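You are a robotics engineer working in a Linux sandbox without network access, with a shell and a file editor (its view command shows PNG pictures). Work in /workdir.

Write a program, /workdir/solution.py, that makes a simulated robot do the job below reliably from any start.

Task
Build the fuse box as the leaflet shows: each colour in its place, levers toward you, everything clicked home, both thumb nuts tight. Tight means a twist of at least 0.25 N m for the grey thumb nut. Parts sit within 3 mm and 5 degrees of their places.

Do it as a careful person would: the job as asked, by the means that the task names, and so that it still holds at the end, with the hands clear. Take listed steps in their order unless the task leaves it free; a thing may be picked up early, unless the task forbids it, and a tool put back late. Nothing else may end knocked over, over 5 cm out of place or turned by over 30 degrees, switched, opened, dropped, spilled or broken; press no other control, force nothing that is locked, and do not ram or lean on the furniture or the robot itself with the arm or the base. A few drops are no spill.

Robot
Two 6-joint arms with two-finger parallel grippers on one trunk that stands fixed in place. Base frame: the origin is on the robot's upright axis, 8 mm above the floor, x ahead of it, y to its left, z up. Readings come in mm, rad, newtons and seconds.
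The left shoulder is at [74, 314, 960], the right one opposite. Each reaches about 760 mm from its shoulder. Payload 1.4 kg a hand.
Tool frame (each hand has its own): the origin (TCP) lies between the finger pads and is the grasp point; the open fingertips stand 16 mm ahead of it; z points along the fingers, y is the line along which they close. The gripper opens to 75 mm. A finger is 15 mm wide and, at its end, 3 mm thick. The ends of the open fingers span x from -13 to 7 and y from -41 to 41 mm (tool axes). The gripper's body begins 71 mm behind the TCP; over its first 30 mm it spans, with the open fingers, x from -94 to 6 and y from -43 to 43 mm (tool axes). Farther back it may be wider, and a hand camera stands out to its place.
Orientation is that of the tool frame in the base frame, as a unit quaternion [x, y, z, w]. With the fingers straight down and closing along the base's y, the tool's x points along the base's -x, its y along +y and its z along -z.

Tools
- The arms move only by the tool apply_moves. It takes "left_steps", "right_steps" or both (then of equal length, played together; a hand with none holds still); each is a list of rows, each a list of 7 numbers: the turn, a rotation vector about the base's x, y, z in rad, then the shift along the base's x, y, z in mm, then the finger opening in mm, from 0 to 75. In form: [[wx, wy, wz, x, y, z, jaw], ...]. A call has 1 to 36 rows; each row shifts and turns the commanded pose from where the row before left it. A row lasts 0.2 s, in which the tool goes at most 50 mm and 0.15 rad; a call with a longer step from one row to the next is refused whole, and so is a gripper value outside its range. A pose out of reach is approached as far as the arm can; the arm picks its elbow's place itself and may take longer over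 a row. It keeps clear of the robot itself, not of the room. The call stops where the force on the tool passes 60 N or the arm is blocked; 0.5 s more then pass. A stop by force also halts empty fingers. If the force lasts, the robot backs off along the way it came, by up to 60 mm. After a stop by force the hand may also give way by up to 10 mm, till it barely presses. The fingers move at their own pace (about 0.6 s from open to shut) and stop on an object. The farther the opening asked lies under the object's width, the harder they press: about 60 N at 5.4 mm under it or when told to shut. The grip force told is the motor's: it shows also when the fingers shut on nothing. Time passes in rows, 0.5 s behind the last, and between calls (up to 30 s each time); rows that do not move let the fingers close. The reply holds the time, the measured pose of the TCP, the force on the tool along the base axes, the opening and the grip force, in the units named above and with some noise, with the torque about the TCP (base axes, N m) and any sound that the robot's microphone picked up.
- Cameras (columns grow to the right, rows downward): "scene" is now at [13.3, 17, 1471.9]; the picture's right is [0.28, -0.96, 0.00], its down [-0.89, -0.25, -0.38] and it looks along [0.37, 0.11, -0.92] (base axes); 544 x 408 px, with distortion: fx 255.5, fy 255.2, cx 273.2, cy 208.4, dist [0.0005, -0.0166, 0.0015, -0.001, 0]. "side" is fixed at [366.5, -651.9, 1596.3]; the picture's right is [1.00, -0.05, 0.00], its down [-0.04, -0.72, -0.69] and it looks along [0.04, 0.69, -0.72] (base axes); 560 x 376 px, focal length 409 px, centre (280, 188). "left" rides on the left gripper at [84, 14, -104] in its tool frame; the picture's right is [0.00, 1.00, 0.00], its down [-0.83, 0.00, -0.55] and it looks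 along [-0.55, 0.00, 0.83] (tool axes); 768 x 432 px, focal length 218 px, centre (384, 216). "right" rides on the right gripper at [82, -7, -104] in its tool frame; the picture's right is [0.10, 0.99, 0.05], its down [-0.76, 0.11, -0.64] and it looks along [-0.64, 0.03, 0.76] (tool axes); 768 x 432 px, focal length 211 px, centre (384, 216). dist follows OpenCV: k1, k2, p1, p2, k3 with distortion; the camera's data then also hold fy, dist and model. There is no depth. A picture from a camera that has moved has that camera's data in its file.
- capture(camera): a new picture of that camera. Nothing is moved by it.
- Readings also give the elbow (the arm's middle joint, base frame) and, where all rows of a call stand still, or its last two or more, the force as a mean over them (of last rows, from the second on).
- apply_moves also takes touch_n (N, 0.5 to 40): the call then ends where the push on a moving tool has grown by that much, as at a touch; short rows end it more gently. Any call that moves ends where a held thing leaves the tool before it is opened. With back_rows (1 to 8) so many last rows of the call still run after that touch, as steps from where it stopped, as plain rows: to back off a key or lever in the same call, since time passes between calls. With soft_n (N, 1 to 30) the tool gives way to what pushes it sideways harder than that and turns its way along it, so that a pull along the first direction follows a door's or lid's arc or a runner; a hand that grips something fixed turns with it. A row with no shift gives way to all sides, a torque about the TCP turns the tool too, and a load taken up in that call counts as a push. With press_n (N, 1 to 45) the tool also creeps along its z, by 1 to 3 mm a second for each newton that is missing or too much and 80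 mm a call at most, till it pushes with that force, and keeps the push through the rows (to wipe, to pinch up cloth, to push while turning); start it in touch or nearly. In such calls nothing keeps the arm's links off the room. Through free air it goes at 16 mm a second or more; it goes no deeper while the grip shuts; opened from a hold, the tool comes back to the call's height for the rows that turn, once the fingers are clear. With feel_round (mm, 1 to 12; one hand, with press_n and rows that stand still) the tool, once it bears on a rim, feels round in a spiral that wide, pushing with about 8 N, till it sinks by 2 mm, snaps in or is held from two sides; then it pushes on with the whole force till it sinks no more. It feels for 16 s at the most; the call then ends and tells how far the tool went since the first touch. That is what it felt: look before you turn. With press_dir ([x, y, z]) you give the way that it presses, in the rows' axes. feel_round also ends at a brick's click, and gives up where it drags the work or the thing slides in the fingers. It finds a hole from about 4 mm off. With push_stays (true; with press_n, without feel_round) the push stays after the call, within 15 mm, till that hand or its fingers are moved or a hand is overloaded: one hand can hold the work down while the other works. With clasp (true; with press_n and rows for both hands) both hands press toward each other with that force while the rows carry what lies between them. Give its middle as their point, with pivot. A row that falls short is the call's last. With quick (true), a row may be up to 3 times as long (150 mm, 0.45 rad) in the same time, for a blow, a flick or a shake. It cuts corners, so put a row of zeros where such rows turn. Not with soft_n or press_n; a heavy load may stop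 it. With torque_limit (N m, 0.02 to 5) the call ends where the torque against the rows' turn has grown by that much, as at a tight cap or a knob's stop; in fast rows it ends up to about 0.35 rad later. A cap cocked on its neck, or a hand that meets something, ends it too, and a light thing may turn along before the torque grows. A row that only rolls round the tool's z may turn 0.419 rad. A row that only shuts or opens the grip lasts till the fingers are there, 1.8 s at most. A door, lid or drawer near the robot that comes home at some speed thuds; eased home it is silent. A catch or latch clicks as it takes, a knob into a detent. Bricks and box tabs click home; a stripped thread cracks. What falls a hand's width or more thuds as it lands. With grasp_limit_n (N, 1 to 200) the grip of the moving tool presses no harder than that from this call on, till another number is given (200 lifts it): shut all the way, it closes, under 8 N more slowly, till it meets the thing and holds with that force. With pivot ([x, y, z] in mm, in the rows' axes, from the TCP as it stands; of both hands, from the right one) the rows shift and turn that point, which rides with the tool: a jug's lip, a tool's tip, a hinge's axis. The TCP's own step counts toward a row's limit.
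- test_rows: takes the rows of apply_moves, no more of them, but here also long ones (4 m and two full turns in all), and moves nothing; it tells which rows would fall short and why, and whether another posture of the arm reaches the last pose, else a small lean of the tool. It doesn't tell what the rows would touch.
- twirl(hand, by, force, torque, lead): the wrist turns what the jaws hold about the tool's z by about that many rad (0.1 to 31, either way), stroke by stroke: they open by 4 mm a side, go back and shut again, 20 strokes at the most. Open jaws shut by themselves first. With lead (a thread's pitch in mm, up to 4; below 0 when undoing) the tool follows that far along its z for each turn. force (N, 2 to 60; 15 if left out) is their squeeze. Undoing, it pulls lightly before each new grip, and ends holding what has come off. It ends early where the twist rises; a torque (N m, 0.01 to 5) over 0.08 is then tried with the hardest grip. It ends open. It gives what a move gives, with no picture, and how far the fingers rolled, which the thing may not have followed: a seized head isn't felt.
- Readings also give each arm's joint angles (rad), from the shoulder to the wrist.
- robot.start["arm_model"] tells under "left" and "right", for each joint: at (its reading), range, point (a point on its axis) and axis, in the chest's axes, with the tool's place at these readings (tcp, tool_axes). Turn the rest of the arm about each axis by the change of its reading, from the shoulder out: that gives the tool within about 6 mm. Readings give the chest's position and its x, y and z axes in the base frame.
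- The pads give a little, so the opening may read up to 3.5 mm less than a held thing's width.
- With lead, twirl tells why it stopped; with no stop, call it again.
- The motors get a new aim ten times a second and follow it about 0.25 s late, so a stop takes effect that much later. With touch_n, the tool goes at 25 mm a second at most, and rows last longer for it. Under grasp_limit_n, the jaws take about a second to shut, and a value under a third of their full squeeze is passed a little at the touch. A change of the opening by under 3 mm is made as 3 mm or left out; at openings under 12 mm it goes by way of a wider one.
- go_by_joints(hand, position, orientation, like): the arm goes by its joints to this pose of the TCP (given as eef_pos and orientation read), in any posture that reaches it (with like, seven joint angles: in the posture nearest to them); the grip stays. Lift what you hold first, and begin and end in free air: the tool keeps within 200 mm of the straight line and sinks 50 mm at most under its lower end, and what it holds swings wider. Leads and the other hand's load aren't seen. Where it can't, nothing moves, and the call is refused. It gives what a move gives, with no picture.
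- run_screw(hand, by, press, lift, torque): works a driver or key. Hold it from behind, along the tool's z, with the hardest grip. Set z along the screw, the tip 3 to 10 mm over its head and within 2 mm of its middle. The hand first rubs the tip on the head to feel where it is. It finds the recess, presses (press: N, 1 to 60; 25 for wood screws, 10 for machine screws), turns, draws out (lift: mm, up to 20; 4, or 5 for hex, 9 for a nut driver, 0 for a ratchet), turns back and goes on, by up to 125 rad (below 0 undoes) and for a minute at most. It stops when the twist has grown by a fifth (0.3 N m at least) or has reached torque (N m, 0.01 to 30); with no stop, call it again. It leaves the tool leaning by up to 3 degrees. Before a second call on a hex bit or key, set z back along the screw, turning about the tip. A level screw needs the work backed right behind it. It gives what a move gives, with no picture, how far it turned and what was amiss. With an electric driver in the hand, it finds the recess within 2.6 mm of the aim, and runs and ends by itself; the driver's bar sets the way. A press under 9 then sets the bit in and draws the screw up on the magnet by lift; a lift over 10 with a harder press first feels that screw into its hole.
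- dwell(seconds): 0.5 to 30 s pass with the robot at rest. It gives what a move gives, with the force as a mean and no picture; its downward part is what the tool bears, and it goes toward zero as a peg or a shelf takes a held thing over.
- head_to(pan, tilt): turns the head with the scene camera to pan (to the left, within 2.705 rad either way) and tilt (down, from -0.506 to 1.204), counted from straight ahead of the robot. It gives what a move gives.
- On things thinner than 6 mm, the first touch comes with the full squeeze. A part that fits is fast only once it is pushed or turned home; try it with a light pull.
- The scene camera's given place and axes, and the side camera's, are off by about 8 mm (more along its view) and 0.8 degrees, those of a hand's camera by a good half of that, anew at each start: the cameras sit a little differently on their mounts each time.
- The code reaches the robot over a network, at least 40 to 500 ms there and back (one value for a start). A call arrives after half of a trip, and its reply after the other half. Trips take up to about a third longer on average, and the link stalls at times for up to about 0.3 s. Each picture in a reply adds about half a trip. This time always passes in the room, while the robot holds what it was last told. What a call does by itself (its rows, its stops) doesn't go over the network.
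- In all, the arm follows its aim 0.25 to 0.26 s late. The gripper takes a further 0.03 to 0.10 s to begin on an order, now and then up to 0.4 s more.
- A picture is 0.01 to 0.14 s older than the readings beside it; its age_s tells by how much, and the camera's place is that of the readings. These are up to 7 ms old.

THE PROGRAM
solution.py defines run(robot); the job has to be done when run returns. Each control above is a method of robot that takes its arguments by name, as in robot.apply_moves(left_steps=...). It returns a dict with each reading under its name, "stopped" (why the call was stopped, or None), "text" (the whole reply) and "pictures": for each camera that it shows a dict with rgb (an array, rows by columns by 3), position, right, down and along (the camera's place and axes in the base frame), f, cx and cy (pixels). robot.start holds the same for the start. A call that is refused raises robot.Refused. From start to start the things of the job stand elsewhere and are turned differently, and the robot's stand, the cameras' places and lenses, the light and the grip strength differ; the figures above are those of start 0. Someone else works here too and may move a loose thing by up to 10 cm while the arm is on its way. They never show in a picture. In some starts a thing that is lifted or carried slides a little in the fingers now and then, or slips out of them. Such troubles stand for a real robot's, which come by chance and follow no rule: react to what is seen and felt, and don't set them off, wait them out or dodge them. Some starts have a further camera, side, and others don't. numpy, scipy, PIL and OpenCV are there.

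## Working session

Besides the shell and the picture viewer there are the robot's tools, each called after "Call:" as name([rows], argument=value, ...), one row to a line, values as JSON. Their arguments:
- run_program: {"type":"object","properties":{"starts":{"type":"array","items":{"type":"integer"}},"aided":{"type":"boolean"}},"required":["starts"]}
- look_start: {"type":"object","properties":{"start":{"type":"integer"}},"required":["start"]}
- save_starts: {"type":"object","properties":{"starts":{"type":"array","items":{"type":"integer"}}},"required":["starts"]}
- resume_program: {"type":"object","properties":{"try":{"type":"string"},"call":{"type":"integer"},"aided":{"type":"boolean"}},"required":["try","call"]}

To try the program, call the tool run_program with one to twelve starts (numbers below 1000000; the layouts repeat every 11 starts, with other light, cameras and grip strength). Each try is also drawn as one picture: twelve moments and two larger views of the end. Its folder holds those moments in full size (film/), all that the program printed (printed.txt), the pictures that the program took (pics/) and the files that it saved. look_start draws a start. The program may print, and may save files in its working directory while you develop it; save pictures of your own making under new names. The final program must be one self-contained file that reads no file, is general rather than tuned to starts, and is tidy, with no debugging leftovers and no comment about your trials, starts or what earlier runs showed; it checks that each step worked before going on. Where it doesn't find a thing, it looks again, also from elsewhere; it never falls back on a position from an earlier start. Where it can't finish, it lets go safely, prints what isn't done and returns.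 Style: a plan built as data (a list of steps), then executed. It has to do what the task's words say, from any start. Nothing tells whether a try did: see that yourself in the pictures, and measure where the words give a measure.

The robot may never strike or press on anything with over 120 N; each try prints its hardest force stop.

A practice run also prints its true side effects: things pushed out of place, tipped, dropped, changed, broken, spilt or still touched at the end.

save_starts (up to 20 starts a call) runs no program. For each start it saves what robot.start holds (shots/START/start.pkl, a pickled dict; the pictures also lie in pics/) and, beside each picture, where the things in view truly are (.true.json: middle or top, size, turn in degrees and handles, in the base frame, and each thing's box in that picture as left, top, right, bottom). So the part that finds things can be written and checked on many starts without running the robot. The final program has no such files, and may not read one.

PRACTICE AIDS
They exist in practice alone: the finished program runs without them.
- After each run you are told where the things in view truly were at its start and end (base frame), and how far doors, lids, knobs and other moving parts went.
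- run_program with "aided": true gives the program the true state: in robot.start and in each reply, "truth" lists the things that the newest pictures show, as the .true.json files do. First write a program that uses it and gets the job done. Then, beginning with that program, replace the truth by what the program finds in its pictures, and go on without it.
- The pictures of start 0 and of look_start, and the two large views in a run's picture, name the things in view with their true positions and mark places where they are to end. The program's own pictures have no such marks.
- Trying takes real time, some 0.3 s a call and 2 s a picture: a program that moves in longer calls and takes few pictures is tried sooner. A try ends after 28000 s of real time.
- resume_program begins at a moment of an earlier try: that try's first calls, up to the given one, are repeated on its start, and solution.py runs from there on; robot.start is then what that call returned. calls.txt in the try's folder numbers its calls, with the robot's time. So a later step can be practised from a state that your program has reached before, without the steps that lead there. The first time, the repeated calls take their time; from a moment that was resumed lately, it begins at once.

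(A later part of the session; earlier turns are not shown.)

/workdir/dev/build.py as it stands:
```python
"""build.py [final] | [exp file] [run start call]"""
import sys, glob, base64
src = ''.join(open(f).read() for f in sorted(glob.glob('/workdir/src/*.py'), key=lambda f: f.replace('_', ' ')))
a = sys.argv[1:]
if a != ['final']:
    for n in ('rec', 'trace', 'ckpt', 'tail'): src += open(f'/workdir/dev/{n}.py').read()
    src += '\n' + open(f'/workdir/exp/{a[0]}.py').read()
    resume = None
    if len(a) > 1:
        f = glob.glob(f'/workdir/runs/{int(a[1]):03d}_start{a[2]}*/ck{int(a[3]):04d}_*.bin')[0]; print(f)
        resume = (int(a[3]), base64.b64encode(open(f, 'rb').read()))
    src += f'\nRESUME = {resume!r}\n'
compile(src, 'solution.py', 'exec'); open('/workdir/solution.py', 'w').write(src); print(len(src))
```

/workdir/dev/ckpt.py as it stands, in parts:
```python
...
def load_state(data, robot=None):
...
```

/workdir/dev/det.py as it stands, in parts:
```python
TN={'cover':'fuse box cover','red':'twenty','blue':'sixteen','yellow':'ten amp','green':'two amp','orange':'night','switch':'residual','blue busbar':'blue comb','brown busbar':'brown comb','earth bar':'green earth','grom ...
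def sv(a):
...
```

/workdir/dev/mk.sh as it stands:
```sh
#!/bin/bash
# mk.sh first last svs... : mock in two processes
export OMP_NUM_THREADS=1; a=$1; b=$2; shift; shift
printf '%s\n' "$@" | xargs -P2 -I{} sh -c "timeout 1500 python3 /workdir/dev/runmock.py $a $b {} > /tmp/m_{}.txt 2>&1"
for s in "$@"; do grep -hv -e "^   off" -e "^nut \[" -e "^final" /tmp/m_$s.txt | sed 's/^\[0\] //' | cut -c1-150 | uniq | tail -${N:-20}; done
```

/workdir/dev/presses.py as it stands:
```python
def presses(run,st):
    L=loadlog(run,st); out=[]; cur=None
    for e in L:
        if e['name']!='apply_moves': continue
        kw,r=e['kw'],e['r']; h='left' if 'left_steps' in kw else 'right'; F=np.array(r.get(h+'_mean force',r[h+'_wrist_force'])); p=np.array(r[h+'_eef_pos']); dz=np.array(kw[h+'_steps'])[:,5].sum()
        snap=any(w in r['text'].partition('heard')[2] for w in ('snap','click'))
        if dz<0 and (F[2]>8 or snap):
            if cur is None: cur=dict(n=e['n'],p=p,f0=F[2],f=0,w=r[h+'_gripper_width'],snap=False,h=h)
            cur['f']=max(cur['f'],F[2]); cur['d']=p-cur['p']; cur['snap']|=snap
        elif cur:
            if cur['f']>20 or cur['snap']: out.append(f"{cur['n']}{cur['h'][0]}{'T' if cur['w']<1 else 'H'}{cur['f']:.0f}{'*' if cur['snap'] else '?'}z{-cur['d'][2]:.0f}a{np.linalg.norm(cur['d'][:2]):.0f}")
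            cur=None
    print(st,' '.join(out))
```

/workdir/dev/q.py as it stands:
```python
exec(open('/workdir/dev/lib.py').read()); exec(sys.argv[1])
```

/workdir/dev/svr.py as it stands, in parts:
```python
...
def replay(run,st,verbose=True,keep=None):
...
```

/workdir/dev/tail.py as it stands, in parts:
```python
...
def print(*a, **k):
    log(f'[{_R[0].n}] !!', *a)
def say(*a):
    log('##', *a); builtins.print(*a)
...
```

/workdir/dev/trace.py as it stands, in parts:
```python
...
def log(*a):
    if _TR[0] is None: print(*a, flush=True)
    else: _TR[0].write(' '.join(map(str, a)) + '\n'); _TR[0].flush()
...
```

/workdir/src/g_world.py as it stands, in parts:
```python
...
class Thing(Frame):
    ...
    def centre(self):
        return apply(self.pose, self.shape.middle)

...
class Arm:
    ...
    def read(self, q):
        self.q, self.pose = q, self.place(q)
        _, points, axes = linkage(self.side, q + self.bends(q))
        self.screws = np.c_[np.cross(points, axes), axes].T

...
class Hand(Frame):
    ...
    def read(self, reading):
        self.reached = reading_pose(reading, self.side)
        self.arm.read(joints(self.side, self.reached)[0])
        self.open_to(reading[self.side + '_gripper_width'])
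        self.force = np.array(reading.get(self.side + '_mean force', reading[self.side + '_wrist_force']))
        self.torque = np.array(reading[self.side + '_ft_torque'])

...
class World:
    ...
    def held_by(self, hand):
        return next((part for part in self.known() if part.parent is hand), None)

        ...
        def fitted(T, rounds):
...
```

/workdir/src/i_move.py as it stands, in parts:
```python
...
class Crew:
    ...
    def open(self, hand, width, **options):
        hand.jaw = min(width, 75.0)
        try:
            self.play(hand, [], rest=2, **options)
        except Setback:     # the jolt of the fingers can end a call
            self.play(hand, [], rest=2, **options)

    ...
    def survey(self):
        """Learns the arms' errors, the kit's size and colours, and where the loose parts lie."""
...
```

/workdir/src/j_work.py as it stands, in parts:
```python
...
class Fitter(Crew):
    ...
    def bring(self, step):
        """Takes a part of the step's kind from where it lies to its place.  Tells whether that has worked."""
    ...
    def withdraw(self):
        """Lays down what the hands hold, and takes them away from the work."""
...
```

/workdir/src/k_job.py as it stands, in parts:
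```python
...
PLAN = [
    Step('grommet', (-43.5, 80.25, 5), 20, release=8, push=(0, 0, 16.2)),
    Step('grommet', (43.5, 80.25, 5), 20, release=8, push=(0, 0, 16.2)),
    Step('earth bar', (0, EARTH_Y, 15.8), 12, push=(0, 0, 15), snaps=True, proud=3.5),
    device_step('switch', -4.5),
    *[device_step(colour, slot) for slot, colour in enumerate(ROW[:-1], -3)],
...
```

```bash
cd /workdir && grep -n "def detect" -A32 dev/lib.py; cat dev/svr.py
```

```text
"""replays surveys, printing supports: python3 dev/svr.py run_start ..."""
src=open('/workdir/dev/sv.py').read(); exec(src[:src.index('for a in sys.argv')])
def replay(run,st,verbose=True,keep=None):
    L=[e for e in pickle.load(open(rundir(run,st)+'/log00.pkl','rb'))[:42]]; R=Replay(L); F=Off(R); R.F=F; W=F.world; out=[]
    if os.environ.get('PERT'):
        g=np.random.default_rng(int(os.environ['PERT'])+st)
        for h in F.hands: h.arm.errors[:6]+=np.radians([1.2,.6,.6,1.5,1.2,1.5])*g.normal(size=6)
    def wrap(f):
        def g(hand,view,*a,**k):
            f(hand,view,*a,**k)
            if 'start' in k: cnt[0]+=1; return
            out.append((hand.side[0],W.board.support,W.base.support,hand.fingers.support,np.degrees(hand.arm.errors[:6]),hand.arm.errors[12],W.scale,W.board.pose[:3,3].copy(),cnt[0])); cnt[0]=0
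            if keep is not None: keep.append((view,view.pose.copy(),W.items()+W.moving_items()))
        return g
    cnt=[0]; W.observe=wrap(W.observe); W.calibrate=wrap(W.calibrate)
    try: F.find_kit(); F.survey()
    except Done: pass
    if verbose:
        for o in out: print(o[0],'%.2f %.2f %.2f'%o[1:4],o[4].round(1),'%.1f %.3f'%o[5:7],o[7].round(),o[8])
    return F,out
if __name__=='__main__' and sys.argv[0].endswith('svr.py'):
  for a in sys.argv[1:]:
    t=time.time(); F,out=replay(*map(int,a.split('_')),False)
    print(a,' '.join('%d/%d'%(100*o[1],100*o[2]) for o in out[-18:]),'|',' '.join('%d/%d'%(100*o[1],100*o[2]) for o in out[:4]+out[9:13]),'%.3f'%F.world.scale,sum(o[8] for o in out),'%.0fs'%(time.time()-t),flush=True)
```

```bash
cd /workdir && cat src/g_world.py
```

```text
# --------------------------------------------------------------------------------------------
# What is where: one Kalman filter over the arms' errors and the poses of all things
# --------------------------------------------------------------------------------------------

STATES = 1 + 2 * 13 + 6 * 27        # the kit's scale, the arms' errors, and the frames' poses


def spread(mm, degrees, level=1.0):
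    """Six standard deviations.  A small `level` is for a thing that stays flat on what bears it."""
    return np.array([mm, mm, mm * level, degrees * DEG * level, degrees * DEG * level, degrees * DEG])


class Frame:
    """An uncertain pose, kept relative to whatever carries it."""

    def __init__(self, slot, parent=None, rel=None):
        self.slot, self.parent, self.rel = slot, parent, rel

    @property
    def pose(self):
        return self.parent.pose @ self.rel if self.parent else self.rel

    def motion(self):
        """How each state moves this frame."""
        J = self.parent.motion() if self.parent else np.zeros((6, STATES))
        J[:, self.slot] += screws(self.pose)
        return J

    def correct(self, change):
        if self.rel is not None:
            self.rel = self.rel @ twist(change[self.slot])


class Thing(Frame):
    """A frame with a shape.  `shown` edge points were looked for last, and the share `support` found."""

    def __init__(self, slot, kind, shape):
        super().__init__(slot)
        self.kind, self.shape, self.shown, self.support = kind, shape, 0, 0.0
        self.last_place = self.grasp = self.hold = self.grip_width = None
        self.doubts = np.zeros(1)       # the log odds of each look-alike of its pose

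    @property
    def centre(self):
        return apply(self.pose, self.shape.middle)

    @property
    def seen(self):
        return self.shown >= 12 and self.support >= 0.16


class Arm:
    """An arm whose joints truly stand off their readings, by an offset and by sagging.  Stretched out, it may fall short."""

    def __init__(self, slot, side):
        self.slot, self.side = slot, side
        self.errors = np.r_[np.zeros(6), 0, 0.08, 0, 0.32, 0.15, 0, 0] * DEG
        self.q = self.pose = self.screws = None

    def bends(self, q):
        return self.errors[:6] + self.errors[6:12] * torques(self.side, q)

    @staticmethod
    def stretch(q):
        return np.exp(-(2 * max(q[2], 0.5) - 1) ** 2)

    def shortfall(self, stretch):
        return shift(-self.errors[12] * stretch, 0, 0)

    def place(self, q):
        return self.shortfall(self.stretch(q)) @ linkage(self.side, q + self.bends(q))[0]

    def read(self, q):
        self.q, self.pose = q, self.place(q)
        _, points, axes = linkage(self.side, q + self.bends(q))
        self.screws = np.c_[np.cross(points, axes), axes].T

    def motion(self):
        J = np.zeros((6, STATES))
        J[:, self.slot] = np.c_[self.screws, self.screws * torques(self.side, self.q), -self.stretch(self.q) * np.eye(6)[0]]
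        return J

    def correct(self, change):
        self.errors = self.errors + change[self.slot]
        self.read(self.q)


class Hand(Frame):
    """The true tool frame of an arm, with its camera and its fingers."""

    def __init__(self, world, side, start):
        super().__init__(world.claim(), Arm(world.claim(13), side), np.eye(4))
        self.side, self.arm, self.width = side, self.parent, None
        self.mount = inv(reading_pose(start, side)) @ View(start['pictures'][side]).told
        self.camera = Frame(world.claim(), self, self.mount)
        self.fingers = Thing(world.claim(), 'fingers', None)
        self.fingers.parent, self.fingers.rel = self, np.eye(4)
        self.gain, self.palette = np.ones(3, np.float32), np.array(list(PAINTS.values()), np.float32)
        self.read(start)
        self.looked_from, self.aim, self.jaw = self.arm.q, self.reached, 75.0

    def read(self, reading):
        self.reached = reading_pose(reading, self.side)
        self.arm.read(joints(self.side, self.reached)[0])
        self.open_to(reading[self.side + '_gripper_width'])
        self.force = np.array(reading.get(self.side + '_mean force', reading[self.side + '_wrist_force']))
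        self.torque = np.array(reading[self.side + '_ft_torque'])

    def open_to(self, width):
        if self.width is None or abs(width - self.width) > 0.05:
            self.width = width
            self.fingers.shape, self.palm = Shape(fingers_model(width, range(3))), Shape(palm_model(width))

    def reach(self, T):
        """The joint readings that put the tool truly at these poses, and the margin of reach."""
        arm, q = self.arm, self.arm.q
        if T.ndim > 2:
            return joints(self.side, arm.shortfall(-1) @ T, arm.bends(STRETCHED))
        for _ in range(4):
            q, margin = joints(self.side, arm.shortfall(-arm.stretch(q)) @ T @ inv(self.rel), arm.bends(q))
        return q, margin

    def items(self):
        return [(self.fingers.shape, self.pose), (self.palm, self.pose)]


def reading_pose(reading, side):
    return pose(Rotation.from_quat(reading[side + '_orientation']).as_matrix(), reading[side + '_eef_pos'])


def remember(objects):
    """A function that sets the objects' attributes back to what they are now."""
    saved = [(each, dict(vars(each))) for each in objects]

    def recall():
        for each, attributes in saved:
            vars(each).update(attributes)

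    return recall


class World:
    def __init__(self, start):
        self.scale, self.cov, self.claimed = 1.0, np.zeros((STATES, STATES)), 1
        self.hands = {side: Hand(self, side, start) for side in SIDES}
        self.chance = np.random.default_rng(0)
        self.table, self.trunk = Shape(table_model()), Shape(trunk_model())
        self.leaflet, self.leaflet_rel = Shape(leaflet_model(230, 'unknown')), shift(-45, 238, TABLE_Z)
        self.things = [Thing(self.claim(), name, Shape(kind.solids))
                       for name, kind in KINDS.items() for _ in range(kind.count)]
        self.board, self.base, *self.parts = self.things

    def claim(self, count=6):
        self.claimed += count
        return slice(self.claimed - count, self.claimed)

    def doubt(self):
        """Keeps the estimates, but trusts them no more than at first."""
        deviations = np.zeros(STATES)
        deviations[0] = 0.03
        for hand in self.hands.values():
            deviations[hand.arm.slot] = *np.radians([2, 1, 1, 2.5, 2, 2.5, 0, 0.04, 0.08, 0.1, 0.3, 0]), 5
            deviations[hand.camera.slot] = spread(3.5, 0.5)
        for thing in self.known():
            deviations[thing.slot] = spread(0.5, 0.3)
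        deviations[self.board.slot] = spread(20, 3) * [1, 1, 0.6, 0, 0, 1]
        deviations[self.base.slot] = spread(1.5, 1, 0.05)
        self.cov = np.diag(deviations ** 2)

    def known(self):
        return [thing for thing in self.things if thing.rel is not None]

    def kit_shapes(self):
        return [self.base.shape, self.board.shape, self.table]

    def scenery(self):
        return [(self.trunk, np.eye(4)), (self.table, self.board.pose), (self.leaflet, self.board.pose @ self.leaflet_rel)]

    def held_by(self, hand):
        return next((part for part in self.known() if part.parent is hand), None)

    def items(self, without=()):
        """What stands and lies about, as shapes with poses."""
        resting = [thing for thing in self.known() if thing not in without and not isinstance(thing.parent, Hand)]
        return [(thing.shape, thing.pose) for thing in resting] + self.scenery()

    def moving_items(self):
        held = [part for part in self.known() if isinstance(part.parent, Hand)]
        return [(part.shape, part.pose) for part in held] + [item for hand in self.hands.values() for item in hand.items()]

    def relief(self, without=(), extra=()):
        return Relief([*self.items(without), *extra], self.board.pose @ turn('z', rotvec(self.base.rel)[2] / DEG))

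    def ground(self, points):
        """The height of the board or table under points, and whether they are over the open table."""
        x, y, _ = apply(inv(self.board.pose), points).T / self.scale
        on_board = (abs(x) < BOARD_X) & (y > BOARD_Y[0]) & (y < BOARD_Y[1])
        level = self.board.pose[2, 3] + np.where(on_board, BOARD_Z * self.scale, TABLE_Z)
        return level, (x > -620) & (x < 560) & (points[..., 0] > 200) & (y < np.where(abs(x + 45) < 245, 255, 330))

    def put(self, thing, T, parent, deviations, about=None):
        """Gives a thing a new pose and carrier."""
        thing.parent, thing.rel = parent, inv(parent.pose) @ T if parent else T
        self.cov[thing.slot] = self.cov[:, thing.slot] = 0
        self.loosen(thing, deviations, about)

    def lose(self, thing):
        thing.last_place = thing.centre
        thing.parent = thing.rel = None
        self.cov[thing.slot] = self.cov[:, thing.slot] = 0

    def loosen(self, frame, deviations, about=None):
        """Allows for a motion along and about the axes of `about` (by default upright, at its centre)."""
        A = screws(inv(frame.pose) @ (shift(frame.centre) if about is None else about)) * deviations
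        self.cov[frame.slot, frame.slot] += A @ A.T

    def fade(self, frame, usual, keep, play, about=None):
        """Keeps only a share of what is known of how a frame stands off its usual pose, within its play."""
        frame.rel = nudge(usual, keep * gap(usual, frame.rel))
        self.cov[frame.slot] *= keep
        self.cov[:, frame.slot] *= keep
        self.loosen(frame, play * np.sqrt(1 - keep ** 2), about)

    def relative_motion(self, frame, other):
        return screws(inv(frame.pose)) @ (frame.motion() - other.motion())

    def frames(self):
        return [frame for hand in self.hands.values() for frame in (hand.arm, hand, hand.camera)] + self.things

    def correct(self, change):
        for frame in self.frames():
            frame.correct(change)
        if change[0]:
            self.scale *= np.exp(change[0])
            for thing in self.things:
                thing.shape = Shape(KINDS[thing.kind].solids, self.scale)

    def fix_scale(self):
        self.cov -= np.outer(self.cov[0], self.cov[0]) / self.cov[0, 0]
        self.cov[0] = self.cov[:, 0] = 0

    def enter(self, hand, view):
        """Puts the hand where it took the view.  What is unexplained of its pose fades as it moves."""
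        hand.arm.read(joints(hand.side, view.told @ inv(hand.mount))[0])
        for each in self.hands.values():
            keep = 0.95 * np.exp(-np.linalg.norm(each.arm.q - each.looked_from) / 0.6)
            self.fade(each, np.eye(4), keep, spread(0.6, 0.2), each.pose @ shift(WRIST))
            each.looked_from = each.arm.q
        view.pose = hand.camera.pose

    def assume(self, hand, thing, T):
        """Shifts the estimates so that the hand's camera has the thing about where T appears now."""
        J = self.relative_motion(thing, hand.camera)
        S = J @ self.cov @ J.T + np.diag(spread(3, 3, 5) ** 2)
        self.correct(self.cov @ J.T @ np.linalg.solve(S, gap(np.eye(4), inv(thing.pose) @ T)))

    def take_bearings(self, hand, view):
        """Corrects a hand by the board alone, if it is much farther off than was to be expected."""
        edges = Edges(Drawing(view, self.items() + self.moving_items()), 0, 3)
        if len(edges.points) > 100 and edges.trust.max(1).mean() < 0.2:
            self.loosen(hand, spread(3, 0.6), hand.pose @ shift(WRIST))
            self.observe(hand, view, self.things[1:])

    def catch_up(self, view, thing):
        """Follows a thing that has slid with all that it carries, on what bears it or between the fingers."""
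        group = [each for each in self.known() if thing in (each, each.parent)]
        others = [item for item in self.items(group) + self.moving_items() if item[0] is not thing.shape]
        shape = Shape([(*apply(inv(thing.pose) @ each.pose, np.array(rings)), paint)
                       for each in group for *rings, paint in each.shape.solids])
        if isinstance(thing.parent, Hand):
            slide = min(10, 0.25 * thing.shape.radius)
            about, steps = thing.parent.pose @ shift(PAD_MIDDLE), np.array([slide, 0, slide, 0, 25 * DEG, 0])
        else:
            about, steps = shift(thing.centre), np.array([16, 16, 0, 0, 0, 14 / thing.shape.radius])

        def edges(T, reach):
            item = shape, T
            return Edges(Drawing(view, [item] + others, view.window([item], 8)), 0, reach)

        def fitted(T, rounds):
            for size, reach in rounds:
                found = edges(T, reach)
                if len(found.points) < 20:
                    return T, 0.0, 0
                T = T @ twist(found.likeliest(T, (screws(inv(T) @ about) * steps * size)[:, steps > 0]))
            A, found = screws(inv(T) @ about) * spread(1.2, 1.2), edges(T, 3)
            return T, adjust([[found]], [T], np.zeros(6), A @ A.T)[2][0], len(found.points)

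        near, stayed, before = fitted(thing.pose, [(0.12, 4)])
        far, slid, after = fitted(thing.pose, [(1, 28), (0.3, 10)])
        better = slid > max(1.15 * stayed + 0.02, 0.22) and slid * after > 1.1 * stayed * before + (shape.radius / 25) ** 2
        if better and max(apart(near, far)) > 1.5:
            thing.rel = inv(thing.parent.pose) @ far
            self.loosen(thing, steps * 0.15, about)

    def calibrate(self, hand, view):
        """Observes while the arm may be far off: tries the fit from several guesses, and keeps the best if it is good."""
        J, fits = self.relative_motion(self.board, hand.camera), []
        ways = self.cov @ J.T @ np.linalg.inv(np.linalg.cholesky(J @ self.cov @ J.T)).T
        count = int(np.clip(2 * np.linalg.norm(J[:3] @ ways) - 5, 0, 20))
        view.own = self.moving_items()
        undo = remember([self, view, *self.frames()])
        for guess in np.vstack([np.zeros(6), self.chance.normal(size=(count, 6)) * 1.3]):
            self.observe(hand, view, start=ways @ guess)
            found, sought = np.sum([(thing.support * thing.shown, thing.shown + 20) for thing in self.known()], axis=0)
            fits.append((found / sought, remember([self, view, *self.frames()])))
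            if found > 0.45 * sought:
                return
            undo()
        max(fits + [(0.2, undo)], key=lambda fit: fit[0])[1]()

    def observe(self, hand, view, ignored=(), start=0.0):
        """Fits all that the view shows to its edges, from a `start`ing change on, and corrects the estimates by that."""
        moved, things = np.zeros(STATES) + start, [hand.fingers] + self.known()
        self.correct(moved)
        others = [(hand.palm, hand.pose)] + self.scenery()
        others += [item for other in self.hands.values() if other is not hand for item in other.items()]
        for limit in (12, 10, 8, 6, 4, 3):
            view.pose, others[0] = hand.camera.pose, (hand.palm, hand.pose)
            drawing = Drawing(view, [(thing.shape, thing.pose) for thing in things] + others)
            sights = {thing: self._sight(hand, thing, drawing, i, limit) for i, thing in enumerate(things)}
            used = [thing for thing in things if thing.shown >= 12 and thing not in ignored]
            while used:
                J = np.vstack([sights[thing][0] for thing in used])
                S = J @ self.cov @ J.T + np.diag(np.tile(spread(0.2, 0.15) ** 2, len(used)))
                x, information, support = adjust([[sights[t][1]] for t in used], [t.pose for t in used], -J @ moved, S)
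                for thing, share in zip(used, support):
                    thing.support = share
                if all(thing.seen for thing in used) or abs(x).max() > 8:
                    break
                used = [thing for thing in used if thing.seen]
            if not used:
                self.correct(-moved)
                break
            change = self.cov @ J.T @ np.linalg.solve(S, x + J @ moved) - moved
            self.correct(change)
            moved += change
            if abs(x.reshape(-1, 6) * [1, 1, 1, 50, 50, 50]).max() < 1.2:
                break
        if used:
            gain = J.T @ information @ np.linalg.solve(np.eye(len(S)) + S @ information, J)
            self.cov = self.cov - self.cov @ (gain + gain.T) / 2 @ self.cov
        view.pose, view.own = hand.camera.pose, self.moving_items()

    def _sight(self, hand, thing, drawing, index, limit):
        """How the states move a thing in the picture, and its edges, sought as far off as it may be."""
        J = self.relative_motion(thing, hand.camera)
        eye = apply(inv(thing.pose), drawing.view.pose[:3, 3])
        if thing is not hand.fingers:
            J[:3, 0] = eye
        variance = np.diag(J @ self.cov @ J.T)
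        doubt = np.sqrt(variance[:3].max() + variance[3:].max() * min(thing.shape.radius, 150) ** 2)
        edges = Edges(drawing, index, int(np.clip(2 + 2.5 * doubt * drawing.view.f / np.linalg.norm(eye), 3, limit)))
        thing.shown, thing.support = len(edges.points), 0.0
        return J, edges
```

```bash
cd /workdir && grep -n "detect" dev/lib.py dev/base.py dev/q.py dev/det*.py | head; cat dev/lib.py | head -30; export OMP_NUM_THREADS=1; python3 dev/svr.py 29_69 29_73
```

```text
dev/det.py:19:def detect(a):
dev/det.py:42:def redetect(a,kinds):
dev/det.py:58:def detect(a):
dev/det8.py:20:def detect(V,known):
dev/det8.py:40:    t=time.time(); found=detect(U,known); print('time',time.time()-t)
dev/det9.py:12:def detect(st):
dev/det9.py:27:    for st in map(int,sys.argv[1:]): detect(st)
import sys,time,os; sys.path.insert(0,'/workdir/dev')
from base import *
for f in sorted(glob.glob('/workdir/src/*.py'),key=lambda f:f.replace('_',' ')): exec(compile(open(f).read(),f,'exec'))
toolpose=reading_pose
def rundir(run,start=None): return glob.glob(f'/workdir/runs/{run:03d}_start'+('*' if start is None else str(start)))[0]
def overlay(v,E,s=2,win=None,Ms=None):
    o=cv2.resize(v.rgb.astype(np.uint8),None,fx=s,fy=s,interpolation=cv2.INTER_CUBIC)
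    for j,e in enumerate(E):
        off=e.places-(e.pixels*e.normal).sum(1)[:,None]; g=(e.trust*np.exp(-.5*off**2)).max(1) if len(off) else []
        for p,q in zip(e.pixels,g): cv2.circle(o,(int((p[0]*s-.5)*16),int((p[1]*s-.5)*16)),16 if s>=2 else 8,(0,255,0) if q>.25 else (255,0,0),-1,cv2.LINE_AA,4)
    if win: o=o[int(win[1]*s):int(win[3]*s),int(win[0]*s):int(win[2]*s)]
    return o
def loadlog(run,start=None):
    L=[]
    for f in sorted(glob.glob(rundir(run,start)+'/log[0-9]*.pkl')): L+=pickle.load(open(f,'rb'))
    return L
def decode(p): return dict(p,rgb=cv2.imdecode(p['rgb'],1)[:,:,::-1].copy())
def logviews(run,st,flipped=False):
    out=[]; last=None
    for e in loadlog(run,st):
        if 'left_eef_pos' in e['r']: last=e['r']
        if e['name']=='capture':
            for c,p in e['r']['pictures'].items():
                p=decode(p); v=View(flip(p) if flipped and c in SIDES else p); v.cam=c; v.last=last; v.e=e; v.pic=p
                if c in SIDES: v.tool=toolpose(last,c); v.w=last[c+'_gripper_width']
                out.append(v)
    return out
def load9(st):
    """views of run 9 in the board's frame"""
    C=pickle.load(open(f'/workdir/dev/c9_{st}.pkl','rb')); V=logviews(9,st)[1:]; K=inv(C['board'])
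29_69 37/48 35/48 28/45 37/37 34/0 24/26 33/26 29/44 33/46 47/45 41/52 40/52 38/52 39/0 46/0 60/0 34/0 51/54 | 45/48 38/48 36/47 41/38 46/49 42/53 40/52 36/49 0.972 190 33s
29_73 41/58 38/59 30/56 40/57 15/41 32/35 45/23 39/52 40/62 51/53 43/55 40/54 47/47 40/61 49/53 56/42 50/52 43/64 | 54/55 47/58 42/56 49/58 62/56 47/56 46/55 52/52 0.960 77 13s
```

```bash
cd /workdir && sed -n 55,100p dev/det.py; export OMP_NUM_THREADS=1; cat > /tmp/t.py <<'E'
import sys; sys.argv=['x']
exec(open('/workdir/dev/svr.py').read())
keep=[]
F,out=replay(29,69,True,keep)
E
python3 /tmp/t.py
```

```text
            T,u=S.settle(p.shape,T); r.append(f"{np.degrees(np.arccos(T[2,2])):.0f}:{S.merit(p.shape,K.rests,T[None])[0]:.2f}/{u:.2f}/{S.evidence(p.shape,T):.0f}")
        out.append(f"{p.kind[:9]} {judge(p,tr)} "+' '.join(r))
    print(a,' | '.join(out).replace('0.','.'),flush=True)
def detect(a):
    F,V,tr=sv(a); t=time.time(); S=Search(V,F.world); F.spot(S,F.world.parts); tr=aligned(F,tr); t=time.time()-t; low=[]
    for p in F.world.parts:
        if p.rel is not None:
            S.explain(F.world.items([p])); T,u=S.settle(p.shape,p.pose,(2,)); m=S.merit(p.shape,KINDS[p.kind].rests,T[None])[0]
            if m+2*u<.65: low.append(f'{p.kind} {m:.2f}/{u:.2f}')
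    print(a,f'{t:.0f}s',[(p.kind,judge(p,tr)) for p in F.world.parts if judge(p,tr)],low,flush=True)
    open(f'/workdir/dev/sv/{a}.ck','wb').write(dump_state(F))
l 0.46 0.49 0.45 [-0.2  0.1  0.2  2.7 -0.5 -0.1] -0.0 0.994 [ 498. -104.  740.] 18
l 0.39 0.48 0.35 [0.4 0.1 1.1 3.7 0.7 2.3] -0.0 0.949 [482. -92. 747.] 19
l 0.37 0.47 0.55 [-0.1 -0.7  1.1  4.5  0.9  2.4] 0.1 0.965 [478. -99. 749.] 5
l 0.41 0.38 0.53 [ 0.1 -0.6  1.1  4.7  1.1  2.4] 9.7 0.974 [479. -98. 749.] 3
l 0.38 0.00 0.54 [-0.1 -0.3  1.   4.5  1.   2.2] 11.0 0.972 [ 479. -100.  748.] 1
l 0.24 0.25 0.40 [-0.4 -0.2  0.8  4.7  0.8  2. ] 11.8 0.973 [ 478. -102.  748.] 3
l 0.37 0.27 0.48 [-0.5 -0.1  0.5  4.8  0.8  1.9] 11.8 0.973 [ 477. -104.  748.] 2
l 0.31 0.45 0.51 [-0.6 -0.1  0.4  4.7  0.7  1.8] 12.3 0.972 [ 477. -104.  748.] 2
l 0.37 0.48 0.38 [-0.5 -0.3  0.5  4.6  0.7  1.8] 13.2 0.972 [ 477. -104.  748.] 1
r 0.46 0.50 0.58 [ 2.8 -1.2 -0.  -1.3 -0.5  1.5] 0.0 0.971 [502. -77. 748.] 1
r 0.43 0.54 0.56 [ 2.6 -1.  -0.2 -1.5 -0.7  1.2] 0.0 0.971 [503. -75. 748.] 1
r 0.40 0.52 0.62 [ 2.8 -0.8 -0.3 -1.8 -0.7  1.2] 0.0 0.971 [504. -74. 748.] 1
r 0.37 0.50 0.39 [ 2.8 -0.8 -0.3 -1.9 -0.7  1.2] 0.0 0.972 [505. -74. 748.] 2
r 0.41 0.00 0.61 [ 2.8 -0.6 -0.4 -2.1 -0.7  1. ] 0.1 0.972 [505. -73. 747.] 1
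r 0.44 0.00 0.63 [ 2.7 -0.7 -0.4 -2.1 -0.8  0.9] 0.4 0.972 [505. -74. 747.] 4
r 0.61 0.00 0.63 [ 2.7 -0.9 -0.2 -2.1 -0.8  1. ] 1.5 0.972 [505. -74. 747.] 1
r 0.40 0.00 0.63 [ 2.6 -0.9 -0.3 -2.2 -0.9  1. ] 1.3 0.972 [505. -74. 746.] 2
r 0.54 0.55 0.56 [ 2.6 -0.7 -0.5 -2.2 -1.   1. ] 0.9 0.972 [505. -74. 746.] 1
l 0.38 0.48 0.43 [3.4 0.  0.6 4.4 0.6 1.9] 11.9 0.970 [506. -72. 745.] 21
l 0.36 0.48 0.38 [3.5 0.  0.8 4.5 0.7 2.2] 11.9 0.952 [502. -69. 750.] 18
l 0.33 0.47 0.57 [ 3.5 -0.4  1.   4.5  0.8  2.3] 11.9 0.962 [501. -72. 750.] 5
l 0.38 0.37 0.54 [ 3.5 -0.3  1.   4.5  0.9  2.3] 18.3 0.968 [502. -72. 748.] 3
l 0.33 0.00 0.54 [ 3.5 -0.1  1.   4.3  0.9  2.1] 18.9 0.967 [502. -72. 748.] 1
l 0.24 0.26 0.41 [ 3.4 -0.2  1.   4.4  0.8  1.9] 18.9 0.970 [502. -73. 747.] 3
l 0.33 0.27 0.49 [3.4 0.  0.8 4.4 0.8 1.8] 18.8 0.970 [503. -73. 747.] 2
l 0.34 0.44 0.51 [ 3.4 -0.2  0.4  4.6  0.7  1.8] 18.9 0.970 [503. -73. 748.] 2
l 0.33 0.47 0.36 [ 3.5 -0.2  0.6  4.5  0.7  1.7] 19.4 0.970 [503. -73. 748.] 1
r 0.49 0.53 0.59 [ 3.1 -0.8 -0.6 -1.8 -0.7  1. ] 0.9 0.970 [503. -73. 748.] 1
r 0.41 0.53 0.59 [ 2.8 -0.9 -0.5 -1.7 -0.8  1. ] 0.9 0.971 [503. -73. 747.] 1
r 0.40 0.52 0.63 [ 2.9 -0.9 -0.5 -1.9 -0.7  1. ] 0.9 0.971 [504. -73. 747.] 1
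r 0.36 0.49 0.39 [ 2.9 -0.8 -0.5 -2.1 -0.7  1.1] 0.9 0.971 [504. -72. 747.] 2
r 0.38 0.00 0.61 [ 3.  -0.7 -0.6 -2.2 -0.7  0.9] 1.0 0.972 [505. -72. 746.] 1
r 0.41 0.00 0.66 [ 2.9 -0.7 -0.5 -2.2 -0.8  0.9] 1.2 0.972 [504. -73. 746.] 4
r 0.57 0.00 0.66 [ 2.8 -0.9 -0.4 -2.3 -0.9  0.9] 2.1 0.972 [504. -73. 746.] 1
r 0.31 0.00 0.64 [ 2.8 -0.8 -0.5 -2.3 -1.   0.9] 1.8 0.972 [504. -73. 745.] 2
r 0.49 0.54 0.58 [ 2.8 -0.7 -0.6 -2.3 -1.   0.9] 1.4 0.972 [504. -73. 745.] 1
l 0.38 0.48 0.45 [3.6 0.2 0.5 4.3 0.6 1.7] 18.1 0.972 [504. -73. 745.] 3
l 0.35 0.49 0.39 [3.6 0.2 0.5 4.3 0.6 1.7] 18.3 0.972 [504. -73. 745.] 2
l 0.28 0.45 0.58 [3.6 0.2 0.5 4.3 0.6 1.7] 18.3 0.972 [504. -73. 746.] 2
l 0.37 0.37 0.54 [3.6 0.3 0.5 4.2 0.6 1.7] 19.3 0.972 [504. -73. 745.] 2
l 0.34 0.00 0.54 [3.6 0.3 0.5 4.2 0.6 1.7] 19.3 0.972 [504. -73. 745.] 3
l 0.24 0.27 0.41 [3.6 0.3 0.5 4.2 0.6 1.7] 19.5 0.972 [504. -73. 745.] 5
l 0.34 0.27 0.49 [3.6 0.3 0.5 4.3 0.6 1.7] 19.5 0.972 [504. -73. 745.] 5
l 0.30 0.45 0.51 [3.5 0.3 0.5 4.3 0.6 1.7] 19.6 0.972 [504. -73. 746.] 3
l 0.34 0.47 0.37 [3.6 0.3 0.5 4.3 0.6 1.7] 19.6 0.972 [504. -73. 746.] 2
r 0.48 0.45 0.58 [ 2.8 -0.7 -0.6 -2.3 -1.   0.9] 1.4 0.972 [504. -73. 746.] 1
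r 0.41 0.52 0.57 [ 2.8 -0.7 -0.7 -2.2 -1.   0.9] 1.5 0.972 [504. -73. 745.] 2
r 0.41 0.52 0.62 [ 2.8 -0.7 -0.6 -2.2 -1.   0.9] 1.5 0.972 [504. -73. 745.] 2
r 0.39 0.52 0.37 [ 2.8 -0.7 -0.6 -2.3 -1.   0.9] 1.4 0.972 [505. -73. 745.] 3
r 0.40 0.00 0.62 [ 2.8 -0.7 -0.7 -2.4 -1.   0.9] 1.3 0.972 [505. -73. 745.] 4
r 0.46 0.00 0.66 [ 2.8 -0.7 -0.6 -2.4 -1.   0.9] 0.5 0.972 [504. -73. 745.] 7
r 0.61 0.00 0.66 [ 2.8 -0.7 -0.6 -2.4 -1.1  0.9] 0.6 0.972 [504. -73. 745.] 1
r 0.34 0.00 0.64 [ 2.7 -0.7 -0.6 -2.4 -1.1  0.9] 0.5 0.972 [504. -73. 745.] 4
r 0.51 0.55 0.57 [ 2.7 -0.7 -0.6 -2.4 -1.1  0.9] 0.4 0.972 [504. -73. 745.] 1
```

```bash
cd /workdir && sed -n 1,18p dev/det.py; grep -n "def show" -A14 dev/lib.py | head -40
```

```text
TN={'cover':'fuse box cover','red':'twenty','blue':'sixteen','yellow':'ten amp','green':'two amp','orange':'night','switch':'residual','blue busbar':'blue comb','brown busbar':'brown comb','earth bar':'green earth','grommet':'cable grommet','strip':'xx','nut':'xx'}
def sv(a):
    D=load_state(open(f'/workdir/dev/sv/{a}.bin','rb').read()) if 0 else None
    class U(pickle.Unpickler):
        def persistent_load(s,i): return globals().get(i)
    D=U(io.BytesIO(zlib.decompress(open(f'/workdir/dev/sv/{a}.bin','rb').read()))).load(); W=D['world']; upgrade(W)
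    for t in W.things: t.shape=Shape(KINDS[t.kind].solids,W.scale)
    for v in D['views']:
        v.rgb=v.rgb.astype(np.float32); v.palette=np.array([v.palette[i] if n in GROUND else c for i,(n,c) in enumerate(PAINTS.items())],np.float32)
    F=Fitter.__new__(Fitter); F.world=W; F.hands=list(W.hands.values()); F.fitted={}; F.snaps=0
    return F,D['views'],D['truth'] or truth(int(a.split('_')[1]))
def svs(): return sorted((os.path.basename(f)[:-4] for f in glob.glob('/workdir/dev/sv/*_*.bin')),key=lambda a:tuple(map(int,a.split('_')))[::-1])
def judge(part,tr):
    if part.rel is None: return 'MISSING'
    d=sorted([(np.linalg.norm((q['centre']-part.centre)[:2]),q['tilt']) for q in tr if q['name'].startswith(TN[part.kind])]+[(999,0)])[0]
    tilt=np.degrees(np.arccos(np.clip(part.pose[2,2],-1,1)))
    if part.kind=='grommet' and tilt>135: tilt=180-tilt
    return f'd{d[0]:.0f} tilt{tilt:.0f}/{d[1]:.0f}' if 15<d[0]<999 or abs(tilt-d[1])>10 else ''
61:def show(L,ns,name='a',win=(234,20,534,220),s=2,mode='side',cols=None):
62-    ims=[]; D={e['n']:e for e in L}
63-    for n in ns:
64-        e=D[n]; v=eview(e); x0,y0,x1,y1=win or (0,0,*v.size)
65-        up=lambda a:np.ascontiguousarray(cv2.resize(np.clip(a,0,255).astype(np.uint8),None,fx=s,fy=s,interpolation=cv2.INTER_CUBIC)[::-1,::-1])
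66-        im=up(v.rgb[y0:y1,x0:x1]); more=[]
67-        if 'things' in e and mode!='raw':
68-            d=Drawing(v,eitems(e),(np.array([x0,y0]),np.array([x1,y1])),fine=max(int(s),1))
69-            if mode=='side': more=[up(d.rgb)]
70-            else:
71-                f=d.face[::-1,::-1]; m=(f!=np.roll(f,1,0))|(f!=np.roll(f,1,1)); m&=(np.add.outer(np.arange(len(m)),np.arange(m.shape[1]))%3==0); im[m]=(255,0,255)
72-        cv2.putText(im,str(n),(3,14),0,.5,(255,0,0),1); ims+=[im]+more
73-    sheet(ims,cols or 2,name)
74-def moves(L,name,tol=1.6):
75-    last=[]
```

```bash
cd /workdir && grep -n "def aligned" -A10 dev/det.py; cat > /tmp/t.py <<'E'
F,V,tr=sv('29_69')
G=load_state(open('/workdir/dev/sv/29_69.ck','rb').read(),None)
for p in G.world.parts:
    if p.rel is None: print(p.kind,'missing'); continue
    c=[(q['centre']-p.centre).round() for q in tr if q['name'].startswith(TN[p.kind])]
    print(p.kind,p.centre.round(),min(c,key=np.linalg.norm) if c else '')
print([(q['name'],q['centre']) for q in tr if 'grommet' in q['name']])
E
./q "$(cat /tmp/t.py)"
```

```text
39:def aligned(F,tr):
40-    d=[min((q['centre']-p.centre for q in tr if q['name'].startswith(TN[p.kind])),key=np.linalg.norm) for p in F.world.parts if p.rel is not None and TN[p.kind]!='xx']
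41-    return [dict(q,centre=q['centre']-np.median(d,axis=0)) for q in tr]
42-def redetect(a,kinds):
43-    F,V,tr=svck(a); tr=aligned(F,tr); P=[p for p in F.world.parts if p.kind in kinds]; t=time.time()
44-    for p in P: p.rel=None
45-    F.spot(Search(V,F.world),P); print(a,f'{time.time()-t:.0f}s',[(p.kind,judge(p,tr)) for p in F.world.parts if judge(p,tr)],flush=True)
46-def alike(a,kinds):
47-    F,V,tr=svck(a); W=F.world; tr=aligned(F,tr); S=Search(V,W); out=[]
48-    for p in W.parts:
49-        if p.kind not in kinds or p.rel is None: continue
cover [ 569. -347.  771.] [-14. -28.   0.]
strip [ 462. -336.  750.] 
blue [471.  84. 777.] [ 11. -24.   0.]
blue [482. 233. 776.] [ 20. -24.   1.]
blue [481. 199. 776.] [21. 10.  1.]
red [577. 141. 777.] [21. 20. -0.]
red [582. 192. 777.] [ 16. -31.   0.]
yellow [486. 316. 776.] [ 24. -25.  -0.]
yellow [487. 161. 776.] [ 16. -25.  -0.]
green [598.  86. 776.] [ 11. -31.   0.]
orange [595. 253. 775.] [ 21. -32.   0.]
blue busbar [ 657. -109.  745.] [ -1. -34.   1.]
brown busbar [634. -88. 755.] [  0. -32.   2.]
earth bar [ 385. -311.  749.] [-11. -19.   0.]
grommet [ 377. -391.  752.] [-16. -17.  -1.]
grommet missing
switch [717. 306. 759.] [ 23. -39.   1.]
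nut [687. 101. 751.] 
nut [719. 142. 750.] 
[('cable grommet', [361.0, -408.0, 751.0]), ('cable grommet', [482.0, -541.0, 743.0])]
```

```bash
cd /workdir && N=200 dev/mk.sh 0 19 29_73 29_74 29_71 29_75 > /tmp/all.txt; grep -h -e ': ' -e FAIL -e calls /tmp/all.txt | cut -c1-160
```

```text
start 29_73 calls 737 pics 313 time 228
start 29_74 calls 653 pics 277 time 137
start 29_71 calls 849 pics 360 time 260
start 29_75 calls 783 pics 338 time 202
```

```bash
cd /workdir && cat > exp/all2.py <<'E'
def experiment(F):
    again = int(F.world.scale * 1e5) % 26
    log('resurvey at', again)
    for k, step in enumerate(PLAN):
        if step in F.fitted.values(): continue
        if k == again:
            try:
                F.withdraw(); F.survey()
                log('missing', [p.kind for p in F.world.parts if p.rel is None], f'scale {F.world.scale:.3f}')
            except Setback as e:
                print('resurvey', e)
        if not F.bring(step):
            say('failed', step.kind, F.robot.n)
            if any(F.world.held_by(h) for h in F.hands) or step.kind == 'cover': break
    F.withdraw()
E
cp -r src bak/src_13; python3 dev/build.py all2; df -h /workdir | tail -1; du -sh runs; free -m
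```

```text
156961
/dev/vda        252G   14G   68G  17% /
12G	runs
               total        used        free      shared  buff/cache   available
Mem:            3984         438        3032          13         791        3546
Swap:              0           0           0
```

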